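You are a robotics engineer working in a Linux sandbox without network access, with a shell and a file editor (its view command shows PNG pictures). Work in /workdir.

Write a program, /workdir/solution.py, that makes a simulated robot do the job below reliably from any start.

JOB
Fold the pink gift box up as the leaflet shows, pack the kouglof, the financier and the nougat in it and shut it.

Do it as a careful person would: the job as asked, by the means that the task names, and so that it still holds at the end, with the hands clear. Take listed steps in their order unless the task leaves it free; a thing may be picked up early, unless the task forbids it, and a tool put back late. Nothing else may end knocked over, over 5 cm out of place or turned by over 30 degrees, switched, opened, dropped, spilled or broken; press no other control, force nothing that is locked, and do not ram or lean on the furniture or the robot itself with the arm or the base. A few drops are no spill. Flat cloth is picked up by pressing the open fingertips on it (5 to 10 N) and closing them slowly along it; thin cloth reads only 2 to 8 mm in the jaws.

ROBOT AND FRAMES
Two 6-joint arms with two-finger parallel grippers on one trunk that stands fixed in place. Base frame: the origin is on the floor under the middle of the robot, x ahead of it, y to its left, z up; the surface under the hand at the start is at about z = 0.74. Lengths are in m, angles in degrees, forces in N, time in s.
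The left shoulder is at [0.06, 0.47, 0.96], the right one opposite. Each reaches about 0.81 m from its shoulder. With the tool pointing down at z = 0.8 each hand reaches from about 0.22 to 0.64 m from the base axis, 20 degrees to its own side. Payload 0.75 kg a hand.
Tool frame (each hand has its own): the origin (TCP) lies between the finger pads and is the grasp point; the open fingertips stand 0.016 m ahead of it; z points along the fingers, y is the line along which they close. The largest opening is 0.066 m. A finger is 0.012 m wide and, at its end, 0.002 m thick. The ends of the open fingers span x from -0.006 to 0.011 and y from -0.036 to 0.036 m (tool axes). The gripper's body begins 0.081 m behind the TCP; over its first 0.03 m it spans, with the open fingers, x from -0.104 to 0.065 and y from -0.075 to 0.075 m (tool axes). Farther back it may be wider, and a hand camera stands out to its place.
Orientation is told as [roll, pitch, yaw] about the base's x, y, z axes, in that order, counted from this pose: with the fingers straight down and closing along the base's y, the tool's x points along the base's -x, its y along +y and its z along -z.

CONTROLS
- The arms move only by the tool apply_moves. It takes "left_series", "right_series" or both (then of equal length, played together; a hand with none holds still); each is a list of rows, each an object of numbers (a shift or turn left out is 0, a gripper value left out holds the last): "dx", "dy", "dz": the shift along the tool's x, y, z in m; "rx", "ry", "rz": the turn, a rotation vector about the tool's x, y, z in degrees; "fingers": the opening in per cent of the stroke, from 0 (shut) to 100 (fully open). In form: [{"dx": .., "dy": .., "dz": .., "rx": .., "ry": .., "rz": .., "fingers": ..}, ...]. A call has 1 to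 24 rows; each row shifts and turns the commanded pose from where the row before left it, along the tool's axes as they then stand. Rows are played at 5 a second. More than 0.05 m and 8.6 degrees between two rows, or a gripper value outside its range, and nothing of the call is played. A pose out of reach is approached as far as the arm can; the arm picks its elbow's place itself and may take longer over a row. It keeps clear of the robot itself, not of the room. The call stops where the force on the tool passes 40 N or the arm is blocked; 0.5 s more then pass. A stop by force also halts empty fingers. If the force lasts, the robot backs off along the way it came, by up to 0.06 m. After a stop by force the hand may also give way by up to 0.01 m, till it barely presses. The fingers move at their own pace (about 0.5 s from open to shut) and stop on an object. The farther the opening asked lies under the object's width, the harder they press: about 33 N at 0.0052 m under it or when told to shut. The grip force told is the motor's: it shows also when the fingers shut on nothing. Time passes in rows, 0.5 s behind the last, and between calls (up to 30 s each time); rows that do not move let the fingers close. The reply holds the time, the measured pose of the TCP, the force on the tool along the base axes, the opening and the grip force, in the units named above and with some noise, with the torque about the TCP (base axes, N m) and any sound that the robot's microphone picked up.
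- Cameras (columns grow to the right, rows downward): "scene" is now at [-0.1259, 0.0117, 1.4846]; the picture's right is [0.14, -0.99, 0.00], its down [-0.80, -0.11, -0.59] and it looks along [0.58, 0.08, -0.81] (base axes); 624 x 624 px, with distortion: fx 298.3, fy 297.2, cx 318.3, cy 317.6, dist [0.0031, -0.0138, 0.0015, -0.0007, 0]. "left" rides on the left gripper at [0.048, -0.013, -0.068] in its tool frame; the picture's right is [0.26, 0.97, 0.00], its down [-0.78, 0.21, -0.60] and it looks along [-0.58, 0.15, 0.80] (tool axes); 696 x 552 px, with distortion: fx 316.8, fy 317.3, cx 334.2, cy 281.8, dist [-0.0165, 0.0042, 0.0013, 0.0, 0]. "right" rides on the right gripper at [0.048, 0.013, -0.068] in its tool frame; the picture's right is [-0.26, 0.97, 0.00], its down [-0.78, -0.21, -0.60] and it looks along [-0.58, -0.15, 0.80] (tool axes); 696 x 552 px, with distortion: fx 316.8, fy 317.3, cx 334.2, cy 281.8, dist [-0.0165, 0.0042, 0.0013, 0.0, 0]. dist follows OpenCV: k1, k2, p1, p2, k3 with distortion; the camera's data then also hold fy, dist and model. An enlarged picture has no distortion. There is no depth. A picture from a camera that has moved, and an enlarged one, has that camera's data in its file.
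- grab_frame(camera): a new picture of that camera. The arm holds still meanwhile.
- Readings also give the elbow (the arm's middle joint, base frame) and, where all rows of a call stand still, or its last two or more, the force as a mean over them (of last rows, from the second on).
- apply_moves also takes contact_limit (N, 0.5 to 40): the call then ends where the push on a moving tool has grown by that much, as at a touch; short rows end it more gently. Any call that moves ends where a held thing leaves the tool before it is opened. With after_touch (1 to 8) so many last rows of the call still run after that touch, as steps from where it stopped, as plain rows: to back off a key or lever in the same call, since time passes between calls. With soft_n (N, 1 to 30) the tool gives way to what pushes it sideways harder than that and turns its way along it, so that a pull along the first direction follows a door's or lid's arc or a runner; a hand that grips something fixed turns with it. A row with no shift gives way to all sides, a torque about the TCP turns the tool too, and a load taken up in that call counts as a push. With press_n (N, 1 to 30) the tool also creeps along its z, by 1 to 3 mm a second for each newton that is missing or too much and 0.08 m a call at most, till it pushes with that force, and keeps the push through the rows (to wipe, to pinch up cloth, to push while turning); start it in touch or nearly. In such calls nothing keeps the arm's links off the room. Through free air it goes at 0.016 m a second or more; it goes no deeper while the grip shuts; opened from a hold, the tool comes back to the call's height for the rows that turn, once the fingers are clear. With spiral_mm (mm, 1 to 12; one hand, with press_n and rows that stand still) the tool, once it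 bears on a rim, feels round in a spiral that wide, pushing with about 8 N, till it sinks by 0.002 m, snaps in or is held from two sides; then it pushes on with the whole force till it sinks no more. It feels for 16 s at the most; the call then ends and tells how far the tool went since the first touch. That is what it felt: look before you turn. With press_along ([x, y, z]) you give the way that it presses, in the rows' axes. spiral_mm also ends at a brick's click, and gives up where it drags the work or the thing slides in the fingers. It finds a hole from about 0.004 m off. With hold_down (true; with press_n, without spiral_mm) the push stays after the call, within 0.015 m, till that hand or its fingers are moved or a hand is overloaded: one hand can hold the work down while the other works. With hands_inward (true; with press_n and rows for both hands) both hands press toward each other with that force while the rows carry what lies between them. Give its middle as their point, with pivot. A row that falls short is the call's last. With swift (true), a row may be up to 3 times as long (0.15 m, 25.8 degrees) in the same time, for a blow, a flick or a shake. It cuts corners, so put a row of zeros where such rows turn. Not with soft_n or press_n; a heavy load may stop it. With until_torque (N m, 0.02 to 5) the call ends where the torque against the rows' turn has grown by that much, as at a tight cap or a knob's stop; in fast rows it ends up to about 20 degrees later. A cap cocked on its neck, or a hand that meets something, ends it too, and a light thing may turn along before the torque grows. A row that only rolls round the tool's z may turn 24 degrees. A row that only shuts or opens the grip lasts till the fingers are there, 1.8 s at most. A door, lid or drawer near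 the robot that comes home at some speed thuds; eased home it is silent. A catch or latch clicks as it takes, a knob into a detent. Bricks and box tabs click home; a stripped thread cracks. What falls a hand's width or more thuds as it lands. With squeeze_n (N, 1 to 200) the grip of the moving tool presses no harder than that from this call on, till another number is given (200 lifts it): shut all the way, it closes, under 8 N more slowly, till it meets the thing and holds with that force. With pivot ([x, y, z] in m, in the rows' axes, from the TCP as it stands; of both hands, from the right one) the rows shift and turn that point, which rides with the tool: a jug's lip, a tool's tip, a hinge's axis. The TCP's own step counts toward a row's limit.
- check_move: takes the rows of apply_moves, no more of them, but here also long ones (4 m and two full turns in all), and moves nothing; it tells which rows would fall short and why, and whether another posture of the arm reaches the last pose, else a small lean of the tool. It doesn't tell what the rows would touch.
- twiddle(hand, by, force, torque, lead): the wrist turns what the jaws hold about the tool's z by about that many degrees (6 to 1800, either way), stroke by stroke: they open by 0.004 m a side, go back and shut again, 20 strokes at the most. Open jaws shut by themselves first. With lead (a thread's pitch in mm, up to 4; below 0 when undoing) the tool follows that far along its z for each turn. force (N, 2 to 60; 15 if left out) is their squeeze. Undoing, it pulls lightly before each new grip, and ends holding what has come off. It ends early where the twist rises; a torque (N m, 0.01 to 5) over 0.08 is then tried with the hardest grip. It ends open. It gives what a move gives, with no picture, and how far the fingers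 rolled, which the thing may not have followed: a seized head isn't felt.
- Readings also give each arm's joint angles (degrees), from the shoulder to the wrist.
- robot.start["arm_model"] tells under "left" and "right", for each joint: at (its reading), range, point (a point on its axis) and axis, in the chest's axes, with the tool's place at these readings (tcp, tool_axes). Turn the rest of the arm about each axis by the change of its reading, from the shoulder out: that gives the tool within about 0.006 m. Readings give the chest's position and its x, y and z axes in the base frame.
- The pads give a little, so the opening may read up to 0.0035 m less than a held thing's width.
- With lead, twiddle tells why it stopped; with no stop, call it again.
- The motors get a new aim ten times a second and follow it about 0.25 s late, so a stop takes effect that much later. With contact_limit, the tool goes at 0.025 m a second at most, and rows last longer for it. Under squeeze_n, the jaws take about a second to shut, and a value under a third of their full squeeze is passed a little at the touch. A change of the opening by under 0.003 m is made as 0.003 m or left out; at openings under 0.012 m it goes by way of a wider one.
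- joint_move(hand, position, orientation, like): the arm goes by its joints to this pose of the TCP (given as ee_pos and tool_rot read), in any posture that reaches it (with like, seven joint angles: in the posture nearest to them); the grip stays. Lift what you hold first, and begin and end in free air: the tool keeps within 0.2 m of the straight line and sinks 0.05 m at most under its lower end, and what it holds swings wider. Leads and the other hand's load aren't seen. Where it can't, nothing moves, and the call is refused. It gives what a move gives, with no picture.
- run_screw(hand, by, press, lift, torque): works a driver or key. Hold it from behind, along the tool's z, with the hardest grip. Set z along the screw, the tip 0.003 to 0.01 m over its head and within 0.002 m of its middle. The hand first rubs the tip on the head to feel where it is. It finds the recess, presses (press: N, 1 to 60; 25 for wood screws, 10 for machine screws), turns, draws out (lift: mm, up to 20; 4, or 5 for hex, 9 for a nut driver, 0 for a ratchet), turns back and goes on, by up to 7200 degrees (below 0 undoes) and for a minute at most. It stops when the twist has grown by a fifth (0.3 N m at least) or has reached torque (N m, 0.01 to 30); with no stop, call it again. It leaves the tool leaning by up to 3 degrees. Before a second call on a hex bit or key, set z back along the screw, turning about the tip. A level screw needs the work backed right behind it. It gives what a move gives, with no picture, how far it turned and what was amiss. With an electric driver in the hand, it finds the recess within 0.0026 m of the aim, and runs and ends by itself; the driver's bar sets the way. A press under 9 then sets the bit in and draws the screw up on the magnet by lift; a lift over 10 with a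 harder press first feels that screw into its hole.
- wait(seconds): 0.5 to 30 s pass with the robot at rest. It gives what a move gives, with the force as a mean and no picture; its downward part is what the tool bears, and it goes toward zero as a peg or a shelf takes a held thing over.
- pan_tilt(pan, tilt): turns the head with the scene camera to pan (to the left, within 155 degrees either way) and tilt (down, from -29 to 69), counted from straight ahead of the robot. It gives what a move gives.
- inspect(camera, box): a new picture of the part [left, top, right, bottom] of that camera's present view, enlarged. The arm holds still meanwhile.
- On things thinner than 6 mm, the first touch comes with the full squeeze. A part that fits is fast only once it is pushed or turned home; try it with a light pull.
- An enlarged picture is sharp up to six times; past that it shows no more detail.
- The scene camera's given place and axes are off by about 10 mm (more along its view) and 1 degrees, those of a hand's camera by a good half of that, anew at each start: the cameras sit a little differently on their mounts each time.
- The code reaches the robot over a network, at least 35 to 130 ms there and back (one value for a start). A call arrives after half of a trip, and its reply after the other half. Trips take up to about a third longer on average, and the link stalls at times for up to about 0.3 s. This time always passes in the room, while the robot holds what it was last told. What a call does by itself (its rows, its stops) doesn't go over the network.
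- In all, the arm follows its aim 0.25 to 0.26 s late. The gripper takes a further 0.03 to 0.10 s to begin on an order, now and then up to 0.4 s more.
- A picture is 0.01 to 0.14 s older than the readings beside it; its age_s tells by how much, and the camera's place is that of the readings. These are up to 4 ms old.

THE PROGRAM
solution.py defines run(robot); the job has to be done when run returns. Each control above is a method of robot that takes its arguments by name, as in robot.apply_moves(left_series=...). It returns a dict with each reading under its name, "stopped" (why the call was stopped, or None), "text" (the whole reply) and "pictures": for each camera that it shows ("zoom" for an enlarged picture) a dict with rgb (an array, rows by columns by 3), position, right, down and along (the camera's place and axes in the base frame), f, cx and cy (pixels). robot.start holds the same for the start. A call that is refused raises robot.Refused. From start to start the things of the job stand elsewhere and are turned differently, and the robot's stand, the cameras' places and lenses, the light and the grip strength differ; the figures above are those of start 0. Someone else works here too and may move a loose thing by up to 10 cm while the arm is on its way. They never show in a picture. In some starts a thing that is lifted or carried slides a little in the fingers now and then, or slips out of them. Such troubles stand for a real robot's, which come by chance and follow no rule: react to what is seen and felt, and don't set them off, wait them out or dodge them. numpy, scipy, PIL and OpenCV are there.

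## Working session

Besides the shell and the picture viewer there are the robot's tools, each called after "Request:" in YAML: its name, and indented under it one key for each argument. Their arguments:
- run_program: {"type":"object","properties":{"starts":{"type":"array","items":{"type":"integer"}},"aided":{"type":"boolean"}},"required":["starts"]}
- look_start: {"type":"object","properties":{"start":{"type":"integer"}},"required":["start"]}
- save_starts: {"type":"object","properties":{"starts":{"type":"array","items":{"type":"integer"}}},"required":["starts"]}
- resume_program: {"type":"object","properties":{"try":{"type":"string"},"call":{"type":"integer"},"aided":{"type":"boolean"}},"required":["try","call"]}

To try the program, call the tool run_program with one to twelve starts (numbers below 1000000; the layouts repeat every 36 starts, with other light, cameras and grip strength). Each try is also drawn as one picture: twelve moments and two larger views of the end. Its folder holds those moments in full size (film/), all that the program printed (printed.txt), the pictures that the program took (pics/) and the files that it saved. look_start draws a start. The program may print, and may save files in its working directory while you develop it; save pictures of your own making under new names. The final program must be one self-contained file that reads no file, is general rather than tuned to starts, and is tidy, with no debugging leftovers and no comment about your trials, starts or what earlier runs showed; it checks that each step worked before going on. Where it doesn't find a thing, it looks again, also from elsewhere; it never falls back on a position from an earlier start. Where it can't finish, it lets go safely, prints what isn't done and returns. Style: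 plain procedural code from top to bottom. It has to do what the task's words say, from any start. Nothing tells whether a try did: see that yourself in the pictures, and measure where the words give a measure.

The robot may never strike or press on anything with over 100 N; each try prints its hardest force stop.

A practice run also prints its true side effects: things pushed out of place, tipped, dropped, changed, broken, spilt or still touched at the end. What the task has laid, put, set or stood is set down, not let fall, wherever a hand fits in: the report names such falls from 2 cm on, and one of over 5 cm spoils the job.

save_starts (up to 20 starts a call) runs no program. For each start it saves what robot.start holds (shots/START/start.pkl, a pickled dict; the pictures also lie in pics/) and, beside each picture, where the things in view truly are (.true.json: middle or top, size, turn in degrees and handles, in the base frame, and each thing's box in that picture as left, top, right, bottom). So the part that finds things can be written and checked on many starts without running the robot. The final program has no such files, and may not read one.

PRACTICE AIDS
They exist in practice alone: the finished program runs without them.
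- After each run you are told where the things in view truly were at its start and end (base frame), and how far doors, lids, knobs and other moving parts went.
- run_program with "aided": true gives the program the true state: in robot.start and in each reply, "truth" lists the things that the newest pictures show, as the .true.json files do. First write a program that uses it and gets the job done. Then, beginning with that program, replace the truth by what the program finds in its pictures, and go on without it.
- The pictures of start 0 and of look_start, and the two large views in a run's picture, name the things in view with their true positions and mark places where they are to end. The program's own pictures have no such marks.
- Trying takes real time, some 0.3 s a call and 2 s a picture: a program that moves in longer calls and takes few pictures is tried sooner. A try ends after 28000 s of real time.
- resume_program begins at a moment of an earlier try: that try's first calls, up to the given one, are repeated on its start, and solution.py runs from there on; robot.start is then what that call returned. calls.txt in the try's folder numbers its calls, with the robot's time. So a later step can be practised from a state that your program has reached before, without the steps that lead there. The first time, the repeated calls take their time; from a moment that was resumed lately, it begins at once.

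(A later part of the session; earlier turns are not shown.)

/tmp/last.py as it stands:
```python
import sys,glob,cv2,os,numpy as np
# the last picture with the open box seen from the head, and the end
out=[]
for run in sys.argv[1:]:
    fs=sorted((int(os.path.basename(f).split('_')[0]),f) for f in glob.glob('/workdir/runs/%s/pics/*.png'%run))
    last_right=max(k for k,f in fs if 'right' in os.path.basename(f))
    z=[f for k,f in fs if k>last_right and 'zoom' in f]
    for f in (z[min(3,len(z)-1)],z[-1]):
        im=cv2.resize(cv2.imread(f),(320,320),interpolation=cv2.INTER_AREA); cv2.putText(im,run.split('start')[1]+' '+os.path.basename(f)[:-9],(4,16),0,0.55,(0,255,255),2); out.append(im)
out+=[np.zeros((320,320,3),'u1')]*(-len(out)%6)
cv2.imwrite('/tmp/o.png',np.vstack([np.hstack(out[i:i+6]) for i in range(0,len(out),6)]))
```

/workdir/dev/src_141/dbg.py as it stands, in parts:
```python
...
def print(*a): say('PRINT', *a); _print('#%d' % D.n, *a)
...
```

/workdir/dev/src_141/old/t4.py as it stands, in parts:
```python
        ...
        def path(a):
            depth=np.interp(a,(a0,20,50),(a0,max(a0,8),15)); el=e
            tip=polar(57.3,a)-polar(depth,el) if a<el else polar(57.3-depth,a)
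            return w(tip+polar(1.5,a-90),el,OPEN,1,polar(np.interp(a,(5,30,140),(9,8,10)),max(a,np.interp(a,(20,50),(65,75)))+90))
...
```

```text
start 85: the program ran to its end; ended at 1750 s after 1048 calls; force stops 0; side effects: wj parcel flap is still touched; wj parcel right dust is still touched; wj parcel left dust is still touched; picture: runs/141_start85/film.png
truly, at the start (base frame, m): pink gift box middle [0.455, 0.234, 0.741], turned -52.0 degrees; kouglof middle [0.574, -0.133, 0.755], turned 65.0 degrees; pink gift box inside top [0.459, 0.237, 0.743], turned -52.0 degrees; financier middle [0.502, -0.098, 0.753], turned 65.0 degrees; nougat middle [0.43, -0.064, 0.754], turned 65.0 degrees; pink gift box front wall middle [0.392, 0.185, 0.741], turned to 0.0 degrees (shut 90.0, open 0.0); pink gift box left front ear middle [0.314, 0.286, 0.741], turned to -0.0 degrees (shut 90.0, open 0.0); pink gift box left outer wall middle [0.37, 0.342, 0.741], turned to -0.0 degrees (shut 90.0, open 0.0); pink gift box left wall top middle [0.35, 0.368, 0.741], turned to -0.0 degrees (shut 90.0, open 0.0); pink gift box back wall middle [0.519, 0.284, 0.741], turned to -0.0 degrees (shut 90.0, open 0.0); pink gift box left back ear middle [0.439, 0.383, 0.741], turned to 0.0 degrees (shut 90.0, open 0.0); pink gift box left inner wall middle [0.331, 0.393, 0.741], turned to -0.0 degrees (shut 90.0, open 0.0); pink gift box right front ear middle [0.472, 0.085, 0.741], turned to -0.0 degrees (shut 90.0, open 0.0); pink gift box right outer wall middle [0.541, 0.127, 0.741], turned to -0.0 degrees (shut 90.0, open 0.0); pink gift box right back ear middle [0.596, 0.183, 0.741], turned to 0.0 degrees (shut 90.0, open 0.0); pink gift box right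 wall top middle [0.561, 0.101, 0.741], turned to -0.0 degrees (shut 90.0, open 0.0)
truly, at the end (base frame, m): pink gift box middle [0.253, 0.119, 0.734], turned -90.0 degrees; kouglof middle [0.223, 0.132, 0.729], turned 76.0 degrees; financier middle [0.227, 0.17, 0.735], turned 26.0 degrees; nougat middle [0.218, 0.064, 0.724], turned 0.0 degrees; pink gift box left lid wing middle [0.207, 0.215, 0.807], turned to 92.0 degrees (shut 90.0, open 0.0); pink gift box left wall top middle [0.22, 0.224, 0.782], turned to 86.8 degrees (shut 90.0, open 0.0); pink gift box left outer wall middle [0.236, 0.228, 0.758], turned to 89.5 degrees (shut 90.0, open 0.0); pink gift box left inner wall middle [0.236, 0.22, 0.759], turned to 92.4 degrees (shut 90.0, open 0.0); twine spool middle [0.465, -0.29, 0.757], turned -180.0 degrees; pink gift box lid middle [0.215, 0.119, 0.827], turned to 34.4 degrees (shut 90.0, open 0.0); pink gift box tuck flap middle [0.143, 0.119, 0.839], turned to 31.0 degrees (shut 90.0, open 0.0); pink gift box back wall middle [0.278, 0.119, 0.786], turned to 91.3 degrees (shut 90.0, open 0.0); twine spool middle [0.585, -0.29, 0.757], turned -180.0 degrees; pink gift box front wall middle [0.194, 0.119, 0.728], turned to 90.2 degrees (shut 90.0, open 0.0); slate platter middle [0.535, 0.67, 0.743], turned -90.0 degrees
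truly, parts that move: pink gift box front wall turns from 90 (shut) to 0 (open) degrees: 0 at the start, 0 to 144.7 on the way, 90.2 at the end; pink gift box left front ear turns from 90 (shut) to 0 (open) degrees: -0 at the start, -18.8 to 156.5 on the way, 89.4 at the end; pink gift box left outer wall turns from 90 (shut) to 0 (open) degrees: -0 at the start, -0.1 to 90.4 on the way, 89.5 at the end; pink gift box left wall top turns from 90 (shut) to 0 (open) degrees: -0 at the start, -0.2 to 94 on the way, 86.8 at the end; pink gift box back wall turns from 90 (shut) to 0 (open) degrees: -0 at the start, -0 to 151.3 on the way, 91.3 at the end; pink gift box left back ear turns from 90 (shut) to 0 (open) degrees: 0 at the start, -45.5 to 149.9 on the way, 89.4 at the end; pink gift box left inner wall turns from 90 (shut) to 0 (open) degrees: -0 at the start, -0 to 109.3 on the way, 92.4 at the end; pink gift box right front ear turns from 90 (shut) to 0 (open) degrees: -0 at the start, -18.8 to 153.4 on the way, 89.4 at the end
While tucking the flap in: the lid does not follow the hand.
While tucking the flap in: the right hand finds no hold.
Not done: shutting the box (the left hand finds no hold).

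start 86: the program ran to its end; ended at 1452 s after 835 calls; force stops 0; side effects: none; picture: runs/141_start86/film.png
truly, at the start (base frame, m): pink gift box middle [0.346, 0.164, 0.741], turned -97.0 degrees; kouglof middle [0.529, -0.226, 0.755], turned -2.0 degrees; pink gift box inside top [0.35, 0.164, 0.743], turned -97.0 degrees; financier middle [0.531, -0.146, 0.753], turned -2.0 degrees; nougat middle [0.534, -0.066, 0.754], turned -2.0 degrees; pink gift box back wall middle [0.426, 0.154, 0.741], turned to -0.0 degrees (shut 90.0, open 0.0); pink gift box right inner wall middle [0.32, -0.036, 0.741], turned to 0.0 degrees (shut 90.0, open 0.0); gold cake dish middle [0.531, -0.146, 0.744], turned -2.0 degrees; pink gift box front wall middle [0.267, 0.174, 0.741], turned to 0.0 degrees (shut 90.0, open 0.0); pink gift box lid middle [0.504, 0.143, 0.741], turned to -0.0 degrees (shut 90.0, open 0.0); pink gift box right wall top middle [0.324, -0.004, 0.741], turned to -0.0 degrees (shut 90.0, open 0.0); pink gift box right back ear middle [0.408, 0.028, 0.741], turned to 0.0 degrees (shut 90.0, open 0.0); pink gift box left back ear middle [0.441, 0.28, 0.741], turned to 0.0 degrees (shut 90.0, open 0.0); pink gift box right outer wall middle [0.329, 0.028, 0.741], turned to -0.0 degrees (shut 90.0, open 0.0); pink gift box left outer wall middle [0.364, 0.3, 0.741], turned to -0.0 degrees (shut 90.0, open 0.0); pink gift box right lid wing middle [0.489, 0.026, 0.741], turned to 0.0 degrees (shut 90.0, open 0.0)
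truly, at the end (base frame, m): pink gift box middle [0.328, 0.111, 0.741], turned -89.0 degrees; twine spool middle [0.365, -0.39, 0.757], turned 180.0 degrees; pink gift box left wall top middle [0.326, 0.216, 0.8], turned to 89.0 degrees (shut 90.0, open 0.0); pink gift box left outer wall middle [0.326, 0.219, 0.771], turned to 89.5 degrees (shut 90.0, open 0.0); pink gift box left front ear middle [0.296, 0.215, 0.769], turned to 89.4 degrees (shut 90.0, open 0.0); pink gift box left inner wall middle [0.326, 0.212, 0.771], turned to 90.2 degrees (shut 90.0, open 0.0); pink gift box left lid wing middle [0.327, 0.205, 0.776], turned to 97.3 degrees (shut 90.0, open 0.0); twine spool middle [0.485, -0.39, 0.757], turned 180.0 degrees; slate platter middle [0.435, 0.57, 0.743], turned -90.0 degrees; pink gift box lid middle [0.329, 0.111, 0.797], turned to 91.4 degrees (shut 90.0, open 0.0); pink gift box front wall middle [0.276, 0.11, 0.77], turned to 89.2 degrees (shut 90.0, open 0.0); pink gift box tuck flap middle [0.279, 0.11, 0.769], turned to 88.1 degrees (shut 90.0, open 0.0); pink gift box back wall middle [0.379, 0.112, 0.771], turned to 91.2 degrees (shut 90.0, open 0.0)
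truly, parts that move: pink gift box back wall turns from 90 (shut) to 0 (open) degrees: -0 at the start, -0 to 154.1 on the way, 91.2 at the end; pink gift box right inner wall turns from 90 (shut) to 0 (open) degrees: 0 at the start, 0 to 109.1 on the way, 84.6 at the end; pink gift box front wall turns from 90 (shut) to 0 (open) degrees: 0 at the start, 0 to 147.1 on the way, 89.2 at the end; pink gift box lid turns from 90 (shut) to 0 (open) degrees: -0 at the start, -49.3 to 91.5 on the way, 91.4 at the end; pink gift box right wall top turns from 90 (shut) to 0 (open) degrees: -0 at the start, -0.6 to 95.3 on the way, 94.7 at the end; pink gift box right back ear turns from 90 (shut) to 0 (open) degrees: 0 at the start, -55.9 to 148.6 on the way, 89.5 at the end; pink gift box left back ear turns from 90 (shut) to 0 (open) degrees: 0 at the start, -55.9 to 158.3 on the way, 89.5 at the end; pink gift box right outer wall turns from 90 (shut) to 0 (open) degrees: -0 at the start, -0.1 to 90.5 on the way, 89.6 at the end
The box is folded, packed and shut.

start 87: the program ran to its end; ended at 1311 s after 747 calls; force stops 0; side effects: none; picture: runs/141_start87/film.png
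truly, at the start (base frame, m): pink gift box middle [0.313, 0.247, 0.741], turned -62.0 degrees; kouglof middle [0.359, -0.097, 0.755], turned -84.0 degrees; pink gift box inside top [0.316, 0.249, 0.743], turned -62.0 degrees; financier middle [0.439, -0.088, 0.753], turned -84.0 degrees; nougat middle [0.518, -0.079, 0.754], turned -84.0 degrees; pink gift box right front ear middle [0.302, 0.098, 0.741], turned to -0.0 degrees (shut 90.0, open 0.0); gold cake dish middle [0.439, -0.088, 0.744], turned -84.0 degrees; pink gift box right inner wall middle [0.406, 0.069, 0.741], turned to 0.0 degrees (shut 90.0, open 0.0); pink gift box right wall top middle [0.392, 0.097, 0.741], turned to -0.0 degrees (shut 90.0, open 0.0); pink gift box back wall middle [0.384, 0.285, 0.741], turned to -0.0 degrees (shut 90.0, open 0.0); pink gift box right outer wall middle [0.377, 0.126, 0.741], turned to -0.0 degrees (shut 90.0, open 0.0); pink gift box front wall middle [0.242, 0.21, 0.741], turned to 0.0 degrees (shut 90.0, open 0.0); pink gift box right back ear middle [0.442, 0.171, 0.741], turned to 0.0 degrees (shut 90.0, open 0.0); pink gift box lid middle [0.454, 0.322, 0.741], turned to -0.0 degrees (shut 90.0, open 0.0); pink gift box right lid wing middle [0.509, 0.217, 0.741], turned to 0.0 degrees (shut 90.0, open 0.0); pink gift box left back ear middle [0.323, 0.397, 0.741], turned to 0.0 degrees (shut 90.0, open 0.0)
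truly, at the end (base frame, m): pink gift box middle [0.336, 0.117, 0.741], turned -87.0 degrees; twine spool middle [0.365, -0.34, 0.757], turned 180.0 degrees; pink gift box left wall top middle [0.331, 0.222, 0.8], turned to 89.1 degrees (shut 90.0, open 0.0); pink gift box left outer wall middle [0.331, 0.226, 0.771], turned to 89.5 degrees (shut 90.0, open 0.0); pink gift box left front ear middle [0.302, 0.221, 0.769], turned to 89.4 degrees (shut 90.0, open 0.0); pink gift box left inner wall middle [0.331, 0.219, 0.771], turned to 90.2 degrees (shut 90.0, open 0.0); pink gift box left lid wing middle [0.332, 0.212, 0.776], turned to 96.5 degrees (shut 90.0, open 0.0); twine spool middle [0.485, -0.34, 0.757], turned 180.0 degrees; slate platter middle [0.435, 0.62, 0.743], turned -90.0 degrees; pink gift box lid middle [0.336, 0.117, 0.797], turned to 91.3 degrees (shut 90.0, open 0.0); pink gift box front wall middle [0.284, 0.115, 0.77], turned to 89.1 degrees (shut 90.0, open 0.0); pink gift box tuck flap middle [0.287, 0.115, 0.769], turned to 88.2 degrees (shut 90.0, open 0.0); pink gift box back wall middle [0.386, 0.119, 0.771], turned to 91.3 degrees (shut 90.0, open 0.0)
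truly, parts that move: pink gift box right front ear turns from 90 (shut) to 0 (open) degrees: -0 at the start, -6.7 to 152.5 on the way, 89.4 at the end; pink gift box right inner wall turns from 90 (shut) to 0 (open) degrees: 0 at the start, 0 to 109.6 on the way, 92.6 at the end; pink gift box right wall top turns from 90 (shut) to 0 (open) degrees: -0 at the start, -0.6 to 91.2 on the way, 86.7 at the end; pink gift box back wall turns from 90 (shut) to 0 (open) degrees: -0 at the start, -0 to 154.3 on the way, 91.3 at the end; pink gift box right outer wall turns from 90 (shut) to 0 (open) degrees: -0 at the start, -0.1 to 90.7 on the way, 89.5 at the end; pink gift box front wall turns from 90 (shut) to 0 (open) degrees: 0 at the start, 0 to 139.5 on the way, 89.1 at the end; pink gift box right back ear turns from 90 (shut) to 0 (open) degrees: 0 at the start, -56.7 to 150.7 on the way, 89.5 at the end; pink gift box lid turns from 90 (shut) to 0 (open) degrees: -0 at the start, -50.2 to 91.4 on the way, 91.3 at the end
The box is folded, packed and shut.

start 88: the program ran to its end; ended at 1451 s after 844 calls; force stops 0; side effects: none; picture: runs/141_start88/film.png
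truly, at the start (base frame, m): pink gift box middle [0.381, 0.31, 0.741], turned -92.0 degrees; kouglof middle [0.471, -0.126, 0.755], turned 70.0 degrees; pink gift box inside top [0.385, 0.31, 0.743], turned -92.0 degrees; financier middle [0.396, -0.099, 0.753], turned 70.0 degrees; nougat middle [0.321, -0.072, 0.754], turned 70.0 degrees; pink gift box right front ear middle [0.298, 0.185, 0.741], turned to -0.0 degrees (shut 90.0, open 0.0); pink gift box right outer wall middle [0.377, 0.173, 0.741], turned to -0.0 degrees (shut 90.0, open 0.0); pink gift box front wall middle [0.301, 0.312, 0.741], turned to 0.0 degrees (shut 90.0, open 0.0); pink gift box right wall top middle [0.376, 0.14, 0.741], turned to -0.0 degrees (shut 90.0, open 0.0); pink gift box right back ear middle [0.456, 0.181, 0.741], turned to 0.0 degrees (shut 90.0, open 0.0); pink gift box right inner wall middle [0.375, 0.109, 0.741], turned to 0.0 degrees (shut 90.0, open 0.0); pink gift box back wall middle [0.462, 0.308, 0.741], turned to -0.0 degrees (shut 90.0, open 0.0); gold cake dish middle [0.396, -0.099, 0.744], turned 70.0 degrees; pink gift box right lid wing middle [0.537, 0.188, 0.741], turned to 0.0 degrees (shut 90.0, open 0.0); pink gift box left front ear middle [0.305, 0.44, 0.741], turned to -0.0 degrees (shut 90.0, open 0.0); pink gift box lid middle [0.54, 0.306, 0.741], turned to -0.0 degrees (shut 90.0, open 0.0)
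truly, at the end (base frame, m): pink gift box middle [0.32, 0.14, 0.741], turned -84.0 degrees; pink gift box left wall top middle [0.309, 0.244, 0.8], turned to 88.6 degrees (shut 90.0, open 0.0); pink gift box left outer wall middle [0.308, 0.248, 0.771], turned to 89.5 degrees (shut 90.0, open 0.0); pink gift box left front ear middle [0.279, 0.241, 0.769], turned to 89.4 degrees (shut 90.0, open 0.0); pink gift box left inner wall middle [0.309, 0.241, 0.771], turned to 90.7 degrees (shut 90.0, open 0.0); pink gift box left lid wing middle [0.311, 0.234, 0.776], turned to 96.2 degrees (shut 90.0, open 0.0); twine spool middle [0.415, -0.29, 0.757], turned 180.0 degrees; pink gift box lid middle [0.321, 0.14, 0.797], turned to 91.3 degrees (shut 90.0, open 0.0); pink gift box front wall middle [0.269, 0.134, 0.77], turned to 89.1 degrees (shut 90.0, open 0.0); pink gift box tuck flap middle [0.272, 0.134, 0.769], turned to 88.2 degrees (shut 90.0, open 0.0); pink gift box back wall middle [0.371, 0.145, 0.771], turned to 91.3 degrees (shut 90.0, open 0.0); twine spool middle [0.535, -0.29, 0.757], turned 180.0 degrees; slate platter middle [0.485, 0.67, 0.743], turned -90.0 degrees; gold cake dish middle [0.396, -0.099, 0.744], turned 70.0 degrees; pink gift box right wall top middle [0.332, 0.035, 0.8], turned to 86.4 degrees (shut 90.0, open 0.0)
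truly, parts that move: pink gift box right front ear turns from 90 (shut) to 0 (open) degrees: -0 at the start, -27.8 to 151.3 on the way, 89.4 at the end; pink gift box right outer wall turns from 90 (shut) to 0 (open) degrees: -0 at the start, -0.1 to 90.5 on the way, 89.5 at the end; pink gift box front wall turns from 90 (shut) to 0 (open) degrees: 0 at the start, 0 to 147.9 on the way, 89.1 at the end; pink gift box right wall top turns from 90 (shut) to 0 (open) degrees: -0 at the start, -0.6 to 99 on the way, 86.4 at the end; pink gift box right back ear turns from 90 (shut) to 0 (open) degrees: 0 at the start, -46.4 to 145.9 on the way, 89.5 at the end; pink gift box right inner wall turns from 90 (shut) to 0 (open) degrees: 0 at the start, 0 to 110.1 on the way, 92.9 at the end; pink gift box back wall turns from 90 (shut) to 0 (open) degrees: -0 at the start, -0 to 151.5 on the way, 91.3 at the end; pink gift box right lid wing turns from 90 (shut) to 0 (open) degrees: 0 at the start, -6.6 to 163.7 on the way, 91.5 at the end
The box is folded, packed and shut.

start 89: the program ran to its end; ended at 1549 s after 900 calls; force stops 1, the hardest at 40 N; side effects: none; picture: runs/141_start89/film.png
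truly, at the start (base frame, m): pink gift box middle [0.264, 0.136, 0.741], turned -117.0 degrees; kouglof middle [0.421, -0.178, 0.755], turned 116.0 degrees; pink gift box inside top [0.267, 0.134, 0.743], turned -117.0 degrees; financier middle [0.349, -0.213, 0.753], turned 116.0 degrees; nougat middle [0.277, -0.248, 0.754], turned 116.0 degrees; gold cake dish middle [0.349, -0.213, 0.744], turned 116.0 degrees; pink gift box back wall middle [0.335, 0.099, 0.741], turned to -0.0 degrees (shut 90.0, open 0.0); pink gift box right back ear middle [0.276, -0.014, 0.741], turned to 0.0 degrees (shut 90.0, open 0.0); pink gift box right lid wing middle [0.352, -0.043, 0.741], turned to 0.0 degrees (shut 90.0, open 0.0); pink gift box right outer wall middle [0.201, 0.013, 0.741], turned to -0.0 degrees (shut 90.0, open 0.0); pink gift box lid middle [0.406, 0.062, 0.741], turned to -0.0 degrees (shut 90.0, open 0.0); pink gift box right wall top middle [0.186, -0.015, 0.741], turned to -0.0 degrees (shut 90.0, open 0.0); pink gift box front wall middle [0.192, 0.172, 0.741], turned to 0.0 degrees (shut 90.0, open 0.0); twine spool middle [0.315, -0.44, 0.757], turned -180.0 degrees; twine spool middle [0.435, -0.44, 0.757], turned -180.0 degrees; pink gift box left back ear middle [0.392, 0.213, 0.741], turned to 0.0 degrees (shut 90.0, open 0.0)
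truly, at the end (base frame, m): pink gift box middle [0.327, 0.109, 0.741], turned -91.0 degrees; twine spool middle [0.315, -0.44, 0.757], turned -180.0 degrees; slate platter middle [0.385, 0.52, 0.743], turned -90.0 degrees; twine spool middle [0.435, -0.44, 0.757], turned -180.0 degrees; pink gift box left wall top middle [0.329, 0.214, 0.8], turned to 88.8 degrees (shut 90.0, open 0.0); pink gift box left front ear middle [0.3, 0.215, 0.769], turned to 89.4 degrees (shut 90.0, open 0.0); pink gift box left outer wall middle [0.329, 0.218, 0.771], turned to 89.5 degrees (shut 90.0, open 0.0); pink gift box left inner wall middle [0.329, 0.211, 0.771], turned to 90.5 degrees (shut 90.0, open 0.0); pink gift box left lid wing middle [0.33, 0.204, 0.776], turned to 96.6 degrees (shut 90.0, open 0.0); gold cake dish middle [0.349, -0.213, 0.744], turned 116.0 degrees; pink gift box lid middle [0.328, 0.109, 0.797], turned to 91.3 degrees (shut 90.0, open 0.0); pink gift box front wall middle [0.275, 0.11, 0.77], turned to 89.1 degrees (shut 90.0, open 0.0); pink gift box tuck flap middle [0.278, 0.11, 0.769], turned to 88.2 degrees (shut 90.0, open 0.0); pink gift box back wall middle [0.378, 0.108, 0.771], turned to 91.3 degrees (shut 90.0, open 0.0)
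truly, parts that move: pink gift box back wall turns from 90 (shut) to 0 (open) degrees: -0 at the start, -0 to 150.4 on the way, 91.3 at the end; pink gift box right back ear turns from 90 (shut) to 0 (open) degrees: 0 at the start, -42.7 to 148.8 on the way, 89.5 at the end; pink gift box right lid wing turns from 90 (shut) to 0 (open) degrees: 0 at the start, -2.7 to 164.1 on the way, 89 at the end; pink gift box right outer wall turns from 90 (shut) to 0 (open) degrees: -0 at the start, -0.1 to 90.4 on the way, 89.5 at the end; pink gift box lid turns from 90 (shut) to 0 (open) degrees: -0 at the start, -42.8 to 91.4 on the way, 91.3 at the end; pink gift box right wall top turns from 90 (shut) to 0 (open) degrees: -0 at the start, -0.6 to 98 on the way, 87.1 at the end; pink gift box front wall turns from 90 (shut) to 0 (open) degrees: 0 at the start, 0 to 147.3 on the way, 89.1 at the end; pink gift box left back ear turns from 90 (shut) to 0 (open) degrees: 0 at the start, -42.7 to 150.2 on the way, 89.5 at the end
While lifting the lid: a move was stopped: stopped in row 1 (right hand): the force on the tool passed its limit at 40 N (the readings are from after the stop); the commanded pose is now the measured one.
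While packing the cakes: the kouglof has slipped out of the fingers.
The box is folded, packed and shut.

start 90: the program ran to its end; ended at 1534 s after 882 calls; force stops 0; side effects: none; picture: runs/141_start90/film.png
truly, at the start (base frame, m): pink gift box middle [0.354, 0.27, 0.741], turned -114.0 degrees; kouglof middle [0.333, -0.068, 0.755], turned -97.0 degrees; pink gift box inside top [0.357, 0.268, 0.743], turned -114.0 degrees; financier middle [0.412, -0.077, 0.753], turned -97.0 degrees; nougat middle [0.492, -0.087, 0.754], turned -97.0 degrees; pink gift box front wall middle [0.28, 0.303, 0.741], turned to 0.0 degrees (shut 90.0, open 0.0); pink gift box left outer wall middle [0.41, 0.396, 0.741], turned to -0.0 degrees (shut 90.0, open 0.0); pink gift box left front ear middle [0.333, 0.419, 0.741], turned to -0.0 degrees (shut 90.0, open 0.0); pink gift box back wall middle [0.427, 0.237, 0.741], turned to -0.0 degrees (shut 90.0, open 0.0); pink gift box left wall top middle [0.423, 0.425, 0.741], turned to -0.0 degrees (shut 90.0, open 0.0); gold cake dish middle [0.412, -0.077, 0.744], turned -97.0 degrees; pink gift box left back ear middle [0.478, 0.354, 0.741], turned to 0.0 degrees (shut 90.0, open 0.0); pink gift box left inner wall middle [0.436, 0.454, 0.741], turned to -0.0 degrees (shut 90.0, open 0.0); pink gift box lid middle [0.499, 0.205, 0.741], turned to -0.0 degrees (shut 90.0, open 0.0); pink gift box left lid wing middle [0.548, 0.313, 0.741], turned to 0.0 degrees (shut 90.0, open 0.0); pink gift box right front ear middle [0.229, 0.186, 0.741], turned to -0.0 degrees (shut 90.0, open 0.0)
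truly, at the end (base frame, m): pink gift box middle [0.322, 0.132, 0.741], turned -87.0 degrees; pink gift box left wall top middle [0.316, 0.237, 0.8], turned to 88.4 degrees (shut 90.0, open 0.0); pink gift box left outer wall middle [0.316, 0.24, 0.771], turned to 89.5 degrees (shut 90.0, open 0.0); pink gift box left front ear middle [0.287, 0.235, 0.769], turned to 89.4 degrees (shut 90.0, open 0.0); pink gift box left inner wall middle [0.316, 0.233, 0.772], turned to 90.9 degrees (shut 90.0, open 0.0); pink gift box left lid wing middle [0.318, 0.227, 0.776], turned to 94.8 degrees (shut 90.0, open 0.0); twine spool middle [0.415, -0.29, 0.757], turned 180.0 degrees; pink gift box lid middle [0.322, 0.132, 0.797], turned to 91.3 degrees (shut 90.0, open 0.0); pink gift box front wall middle [0.27, 0.129, 0.77], turned to 89.1 degrees (shut 90.0, open 0.0); pink gift box tuck flap middle [0.273, 0.129, 0.769], turned to 88.2 degrees (shut 90.0, open 0.0); pink gift box back wall middle [0.373, 0.135, 0.771], turned to 91.3 degrees (shut 90.0, open 0.0); twine spool middle [0.535, -0.29, 0.757], turned 180.0 degrees; slate platter middle [0.485, 0.67, 0.743], turned -90.0 degrees
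truly, parts that move: pink gift box front wall turns from 90 (shut) to 0 (open) degrees: 0 at the start, 0 to 149 on the way, 89.1 at the end; pink gift box left outer wall turns from 90 (shut) to 0 (open) degrees: -0 at the start, -0.1 to 90.6 on the way, 89.5 at the end; pink gift box left front ear turns from 90 (shut) to 0 (open) degrees: -0 at the start, -30.4 to 149.1 on the way, 89.4 at the end; pink gift box back wall turns from 90 (shut) to 0 (open) degrees: -0 at the start, -0 to 154.3 on the way, 91.3 at the end; pink gift box left wall top turns from 90 (shut) to 0 (open) degrees: -0 at the start, -0.3 to 98.4 on the way, 88.4 at the end; pink gift box left back ear turns from 90 (shut) to 0 (open) degrees: 0 at the start, -56.9 to 152.6 on the way, 89.5 at the end; pink gift box left inner wall turns from 90 (shut) to 0 (open) degrees: -0 at the start, -0 to 109.9 on the way, 90.9 at the end; pink gift box lid turns from 90 (shut) to 0 (open) degrees: -0 at the start, -48.4 to 91.4 on the way, 91.3 at the end
The box is folded, packed and shut.

start 91: the program ran to its end; ended at 1430 s after 811 calls; force stops 0; side effects: none; picture: runs/141_start91/film.png
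truly, at the start (base frame, m): pink gift box middle [0.295, 0.251, 0.741], turned -100.0 degrees; kouglof middle [0.461, -0.163, 0.755], turned 53.0 degrees; pink gift box inside top [0.299, 0.25, 0.743], turned -100.0 degrees; financier middle [0.398, -0.114, 0.753], turned 53.0 degrees; nougat middle [0.334, -0.066, 0.754], turned 53.0 degrees; gold cake dish middle [0.398, -0.114, 0.744], turned 53.0 degrees; pink gift box lid middle [0.452, 0.222, 0.741], turned to -0.0 degrees (shut 90.0, open 0.0); pink gift box back wall middle [0.374, 0.236, 0.741], turned to -0.0 degrees (shut 90.0, open 0.0); pink gift box left lid wing middle [0.473, 0.338, 0.741], turned to 0.0 degrees (shut 90.0, open 0.0); pink gift box left back ear middle [0.396, 0.362, 0.741], turned to 0.0 degrees (shut 90.0, open 0.0); pink gift box right inner wall middle [0.258, 0.053, 0.741], turned to 0.0 degrees (shut 90.0, open 0.0); pink gift box tuck flap middle [0.526, 0.208, 0.741], turned to -0.0 degrees (shut 90.0, open 0.0); twine spool middle [0.315, -0.29, 0.757], turned 180.0 degrees; pink gift box right wall top middle [0.264, 0.084, 0.741], turned to -0.0 degrees (shut 90.0, open 0.0); twine spool middle [0.435, -0.29, 0.757], turned 180.0 degrees; pink gift box right back ear middle [0.35, 0.111, 0.741], turned to 0.0 degrees (shut 90.0, open 0.0)
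truly, at the end (base frame, m): pink gift box middle [0.326, 0.14, 0.741], turned -89.0 degrees; pink gift box left wall top middle [0.325, 0.245, 0.8], turned to 90.1 degrees (shut 90.0, open 0.0); twine spool middle [0.315, -0.29, 0.757], turned 180.0 degrees; pink gift box left front ear middle [0.295, 0.244, 0.769], turned to 89.4 degrees (shut 90.0, open 0.0); pink gift box left outer wall middle [0.325, 0.248, 0.771], turned to 89.5 degrees (shut 90.0, open 0.0); pink gift box left inner wall middle [0.325, 0.241, 0.771], turned to 89.2 degrees (shut 90.0, open 0.0); pink gift box left lid wing middle [0.326, 0.234, 0.776], turned to 98.1 degrees (shut 90.0, open 0.0); twine spool middle [0.435, -0.29, 0.757], turned 180.0 degrees; pink gift box lid middle [0.326, 0.14, 0.797], turned to 91.3 degrees (shut 90.0, open 0.0); slate platter middle [0.385, 0.67, 0.743], turned -90.0 degrees; pink gift box front wall middle [0.274, 0.139, 0.77], turned to 89.1 degrees (shut 90.0, open 0.0); pink gift box tuck flap middle [0.277, 0.139, 0.769], turned to 88.2 degrees (shut 90.0, open 0.0); pink gift box back wall middle [0.377, 0.14, 0.771], turned to 91.3 degrees (shut 90.0, open 0.0); gold cake dish middle [0.398, -0.114, 0.744], turned 53.0 degrees; pink gift box right wall top middle [0.327, 0.034, 0.799], turned to 94.8 degrees (shut 90.0, open 0.0); pink gift box right lid wing middle [0.328, 0.046, 0.776], turned to 99.1 degrees (shut 90.0, open 0.0)
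truly, parts that move: pink gift box lid turns from 90 (shut) to 0 (open) degrees: -0 at the start, -45 to 91.4 on the way, 91.3 at the end; pink gift box back wall turns from 90 (shut) to 0 (open) degrees: -0 at the start, -0 to 151 on the way, 91.3 at the end; pink gift box left lid wing turns from 90 (shut) to 0 (open) degrees: 0 at the start, 0 to 165.2 on the way, 98.1 at the end; pink gift box left back ear turns from 90 (shut) to 0 (open) degrees: 0 at the start, -45.1 to 149.1 on the way, 89.5 at the end; pink gift box right inner wall turns from 90 (shut) to 0 (open) degrees: 0 at the start, 0 to 99.7 on the way, 84.5 at the end; pink gift box tuck flap turns from 90 (shut) to 0 (open) degrees: -0 at the start, -8.2 to 116.3 on the way, 88.2 at the end; pink gift box right wall top turns from 90 (shut) to 0 (open) degrees: -0 at the start, -0.5 to 96.1 on the way, 94.8 at the end; pink gift box right back ear turns from 90 (shut) to 0 (open) degrees: 0 at the start, -45.1 to 152.9 on the way, 89.5 at the end
The box is folded, packed and shut.
```

```bash
cd /workdir/src; python3 - <<'E'
import glob,os
for r in ('141_start84','141_start85'):
    fs=sorted((int(os.path.basename(f).split('_')[0]),os.path.basename(f)[:-4]) for f in glob.glob('/workdir/runs/%s/pics/*.png'%r))
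    print(r,' '.join(n for k,n in fs if k>640))
E
python3 - <<'E'
import glob,cv2,os,numpy as np
fs=sorted((int(os.path.basename(f).split('_')[0]),f) for f in glob.glob('/workdir/runs/141_start84/pics/*.png'))
first=[i for i,(k,f) in enumerate(fs) if k>300 and 'right' in os.path.basename(f)][0]
out=[]
for k,f in fs[first-3:first+17]:
    im=cv2.resize(cv2.imread(f),(380,320),interpolation=cv2.INTER_AREA); cv2.putText(im,os.path.basename(f)[:-4],(4,16),0,0.55,(0,255,255),2); out.append(im)
out+=[np.zeros((320,380,3),'u1')]*(-len(out)%5)
cv2.imwrite('/tmp/o.png',np.vstack([np.hstack(out[i:i+5]) for i in range(0,len(out),5)]))
E
sed -n 185,262p f_pack.py; cat cy_station.py
```

```text
141_start84 644_zoom 657_zoom 667_zoom 673_zoom 681_zoom 691_zoom 698_zoom 701_zoom 709_zoom 719_zoom 729_zoom 736_zoom 737_zoom 738_zoom 739_zoom 742_zoom 751_zoom 757_right 760_right 779_right 800_right 822_zoom 823_zoom 824_zoom 827_right 832_right 835_zoom 836_zoom 837_zoom 838_zoom 839_zoom 840_zoom 841_zoom 842_zoom 843_zoom 844_zoom 845_zoom 846_zoom 849_right 854_right 857_zoom 858_zoom 859_zoom 860_zoom 861_zoom 862_zoom 863_zoom 864_zoom
141_start85 642_zoom 651_zoom 661_zoom 673_zoom 681_zoom 684_zoom 691_zoom 702_zoom 712_zoom 719_zoom 728_zoom 738_zoom 746_zoom 749_zoom 758_zoom 768_zoom 777_zoom 785_zoom 786_zoom 787_zoom 788_zoom 791_zoom 800_zoom 804_right 833_right 856_right 889_zoom 890_zoom 891_zoom 892_zoom 895_zoom 903_zoom 904_zoom 907_zoom 913_zoom 925_zoom 932_zoom 935_zoom 947_zoom 999_zoom 1000_scene 1001_zoom 1002_zoom 1003_zoom 1004_zoom 1007_zoom 1019_zoom 1020_scene 1021_zoom 1050_zoom 1051_scene 1052_zoom 1053_zoom 1054_scene 1055_zoom 1058_left 1061_zoom 1064_zoom 1065_scene 1066_zoom 1081_zoom 1082_scene 1083_zoom 1084_zoom 1085_scene 1086_zoom 1089_left 1092_zoom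 1093_scene 1094_zoom
    how = easiest("right", lambda *how: [key(point + Z * 5, stance(*how), 0)], (0, -15), (50, 56, 44), (0, 180),
                  folds={"lid": 20}, ignore=["right top", "right outer", "right inner", "right wing"])
    press("right", touching(point, stance(*how)), 20)
    state.holds["right"] = "wall"
    look()


def look_at_lid():
    """See how the lid stands.  From above, a lid that is ajar looks shut; from the side, the dark inside gives it away."""
    def plan(azimuth, tilt):
        axes = stance(azimuth, tilt, azimuth)
        return [key(at(-70, 0, 75) - axes @ vec(-50, 0, 140), axes, OPEN)]

    def shades(points):
        return sample(view.rgb[..., 0], project(view, points)[None])

    shut, ajar = {"lid": 88, "flap": 92}, {"lid": 50, "flap": 46}
    clear_hands()
    look({"lid": (-50, 93), "flap": (0, 110)}, {"lid": 10, "flap": 60}, ajar, shut)
    seen = {name: state.box[name] for name in shut}
    if seen["lid"] < 30:
        return
    travel("left", plan(*easiest("left", plan, (185, 200, 170), (45, 38, 30)))[0])
    view = photograph("left")
    state.box = read_box(view, {**state.box, **shut}, {"lid": (66, 93)})
    wall = np.median(shades(np.array([at(-110, v, 30) for v in range(-30, 31, 10)])))
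    if np.mean(shades(filled(at(0, -30, 60), 160, 20, state.box["yaw"])) < 0.6 * wall) > 0.2:
        state.box.update(seen if seen["lid"] < 62 else ajar)


def shut_lid():
    """Bring the lid down with its front edge between the fingers, which steer the flap in behind the front wall."""
    lid, flap = min(55, state.box["back"] + state.box["lid"] - 90), state.box["flap"]

    def plan(offset, side, camera):
        w = crease_frame("back", offset, 180, side, camera)

        def on_flap(lid, flap, elevation, newtons=0, clear=0, opening=56):
            reach = np.interp(flap, (70, 105), (42, 33))
            point = vec(0, 57.8) + chain_point((99.7, 90 + lid), (reach, flap)) + polar(1.5 + clear, lid + flap)
            return w(point, elevation, opening, -1, polar(newtons, 268 + 0.75 * lid))

        def on_both(lid):
            flap, elevation = np.interp(lid, (30, 55, 68), (105, 119, 113)), 74 + 0.38 * lid
            return on_flap(lid, flap, elevation, 6.5, 0, 2 + 32 * sin(flap) / sin(elevation - lid))

        def on_lid(lid, reach, newtons):
            return w(vec(0, 57.8) + polar(reach, 90 + lid) + polar(1.5, lid), 92, OPEN, 1, (0, -newtons))

        start = lid - 8
        return [on_flap(lid, flap, 80, 0, 6), on_flap(max(0, start), flap + 9, 80, 2), on_flap(max(15, start), 86, 82, 4),
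                on_flap(max(24, start), 98, 84, 5), *map(on_both, np.linspace(max(30, start), 68, 8)),
                on_lid(76, 46, 9), on_lid(82, 50, 10), on_lid(89, 52, 10)]

    keys = plan(*easiest("left", lambda *how: plan(*how)[::2], (50, 40, 30), (8, 0, 16), (180, 0), ignore=[*LID_PARTS, "front"]))
    arrive("left", keys[0], 50, 0)
    move("left", *keys[1:3], step=6)
    for waypoint in keys[3:-3]:
        move("left", waypoint, step=4)
        settle("left", 3)
        if np.linalg.norm(actual("left")[0] - waypoint.pose[0]) > 9:
            raise Trouble("the lid does not follow the hand")
    move("right", backed(here("right"), 20, 6), backed(here("right"), 60, 20), step=8)
    state.holds.clear()
    move("left", *keys[-3:], keys[-1], step=4)
    move("left", backed(here("left"), 0, 20), backed(here("left"), 0, 115), step=12)
    look_at_lid()


def press_lid():
    """Press the lid home at its front edge."""
    def touch(*how):
        return touching(at(0, -38, 60), stance(*how))

    press("left", touch(*easiest("left", lambda *how: [backed(touch(*how), 0, 3)], (180,), (8, 16), (180, 0, 90))), 10)
    rest(3)
    look_at_lid()


# ---------------------------------------------------------------- room for the box

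def place(box=None):
    return vec(*[(box or state.box)[name] for name in ("x", "y", "yaw")])


def spread_of(change):
    """How far a change of place moves the box's ends."""
    return np.hypot(*change[:2]) + 2.5 * abs(change[2])


def laid_out(places, points):
    """Where points of the box frame lie for each place of the box; all points are complex numbers."""
    places = np.asarray(places)
    return points * np.exp(1j * np.radians(places[:, 2:])) + places @ [[1], [1j], [0]]


def overreach(places, point, reach):
    """For each place, by how much a point of the box lies beyond `reach` from the right shoulder."""
    return np.maximum(abs(laid_out(places, point)[:, 0] - shoulder("right") @ (1, 1j, 0)) - reach, 0)


def clearances(places):
    """For each place, how far the low parts of the box would be from the other things."""
    points = border({**state.box, "x": 0, "y": 0, "yaw": 0}, 2000 * Z)[0][::2]
    moved = laid_out(places, points[points[:, 2] < TABLE + 28] @ (1, 1j, 0))
    things = np.r_[state.fixtures, state.dish]
    ground = cKDTree(things[things[:, 2] < TABLE + 10, :2])
    return np.minimum(ground.query(np.dstack([moved.real, moved.imag]), distance_upper_bound=30)[0].min(1), 30)


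def station(wish, weights, brink=65, reach=np.inf):
    """The place (x, y, yaw) nearest to the wished one at which the box lies clear of the other things.

    Its middle keeps `brink` behind where the blank first lay, since the table may end there, and its
    right back corner keeps within `reach` of the right shoulder.  Places where a step has failed are avoided.
    """
    changes = np.array(list(itertools.product(range(-50, 61, 10), range(-80, 221, 10), range(-15, 16, 5))))
    places = wish + changes
    costs = (np.linalg.norm(changes * weights, axis=1) + 30 * np.maximum(16 - clearances(places), 0)
             + 5 * np.maximum(min(wish[0], state.front_edge + brink) - places[:, 0], 0)
             + 6 * overreach(places, 135 + 90j, reach))
    for failed in state.bad_places:
        costs += 150 * (spread_of((places - failed).T) < 45)
    return places[np.argmin(costs)]


def route(goal):
    """Places along a short way from the box's present place to `goal` that passes the other things.

    The box's right end stays where the right hand can follow it.
    """
    start, routes = place(), []
    least = min(14, clearances([start])[0])
    for dx, dy, share in itertools.product((0, -25, 25, -50, 50), (0, -25, 25, -50, 50, 90), (0.5, 0.1, 0.9)):
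        via = start + (goal - start) * (0.5, 0.5, share) + (dx, dy, 0)
        middle = np.clip(round(12 * spread_of(via - start) / (spread_of(via - start) + spread_of(goal - via) + 1)), 1, 11)
        way = np.r_[np.linspace(start, via, middle + 1), np.linspace(via, goal, 13 - middle)[1:]]
        room = clearances(way)
        cost = (np.hypot(dx, dy) + 20 * abs(share - 0.5)
                + np.sum(15 * np.maximum(least - room, 0) + 1.5 * np.maximum(25 - room, 0))
                + 2 * np.sum(overreach(way, 150, 670)) + np.sum(np.maximum(315 - laid_out(way, 150).real, 0)))
        routes.append((cost, len(routes), way))
    return min(routes)[2]


def carried(waypoint, way, newtons=0, follow=1):
    """The waypoints of a hand that moves with the box along a way, pressing it on the table with some force.

    The hand makes the share `follow` of the box's turn.
    """
    start, track = place(), [waypoint]
    for stop in way:
        point = vec(*stop[:2], 0) + turn(Z, stop[2] - start[2]) @ (waypoint.pose[0] - (*start[:2], 0))
        onward = point - track[-1].pose[0]
        track.append(key(point, turn(Z, follow * (stop[2] - start[2])) @ waypoint.pose[1], waypoint.opening,
                         newtons * (0.48 * onward / (np.linalg.norm(onward) + 1e-3) - Z)))
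    return track[1:]
```

View /tmp/o.png

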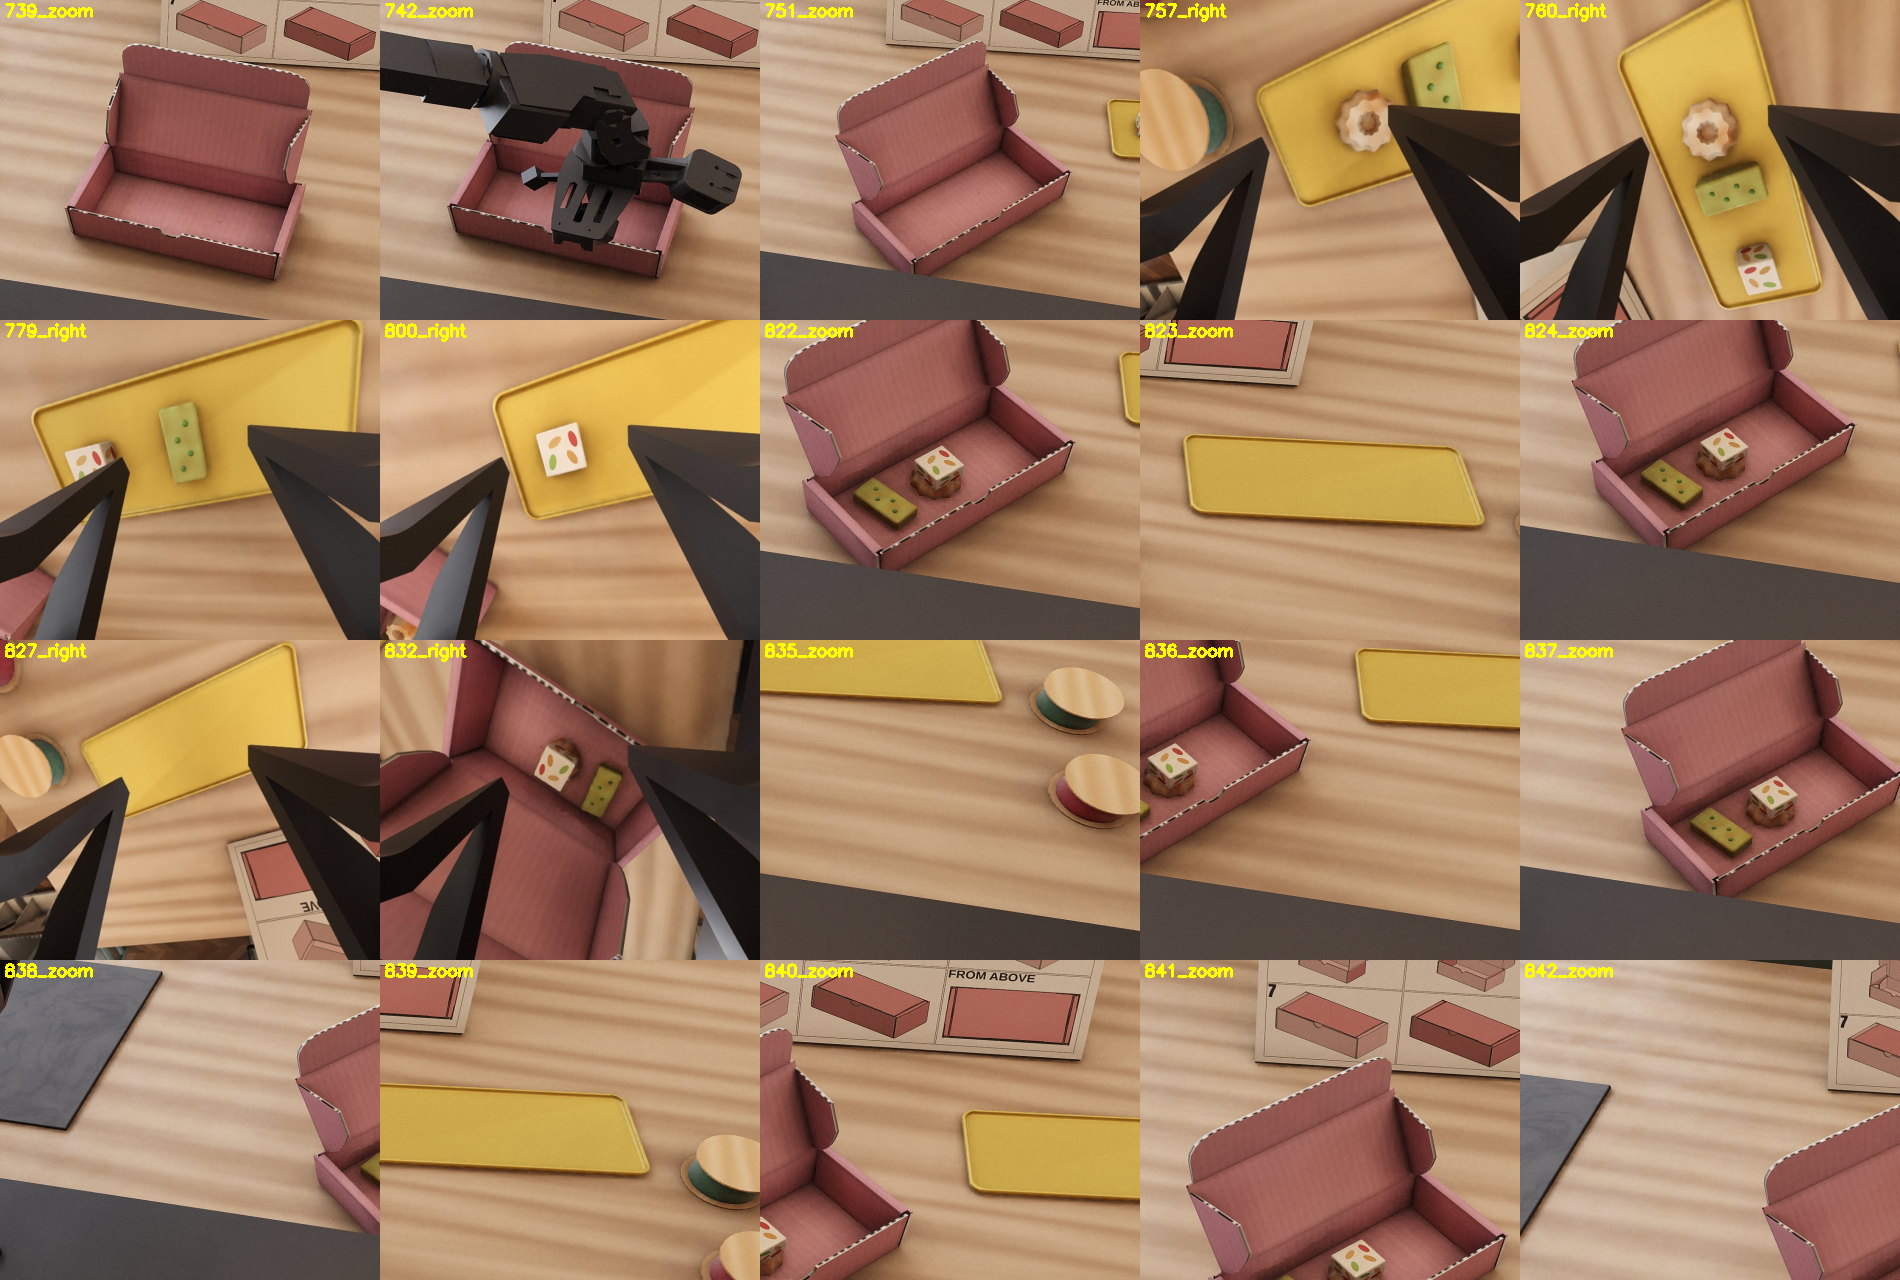

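```bash
cd /workdir; cmp solution.py dev/solution_141.py && echo same141; diff dev/solution_140.py dev/solution_141.py; wc -l solution.py; python3 -m py_compile solution.py && echo ok; timeout 60 python3 /tmp/last.py 141_start{82,83,86,87,88,89,90,91}; ls -la /tmp/o.png
```

```text
same141
745c745
< CAKES = {"financier": vec(56, 28, 18), "kouglof": vec(46, 46, 23), "nougat": vec(32, 32, 21)}
---
> CAKES = {"kouglof": vec(46, 46, 23), "financier": vec(56, 28, 18), "nougat": vec(32, 32, 21)}
1795,1796c1795,1796
< PLACES = {"financier": (-53, 11), "kouglof": (-2, 13), "nougat": (51, 15)}
< LIKENESS = {"financier": 0.8, "kouglof": 0.6, "nougat": 0.84}
---
> PLACES = {"kouglof": (2, 13), "financier": (-52, 11), "nougat": (54, 15)}
> LIKENESS = {"kouglof": 0.6, "financier": 0.8, "nougat": 0.84}
2377 solution.py
ok
-rw-r--r-- 1 agent agent 2208887 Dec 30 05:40 /tmp/o.png
```

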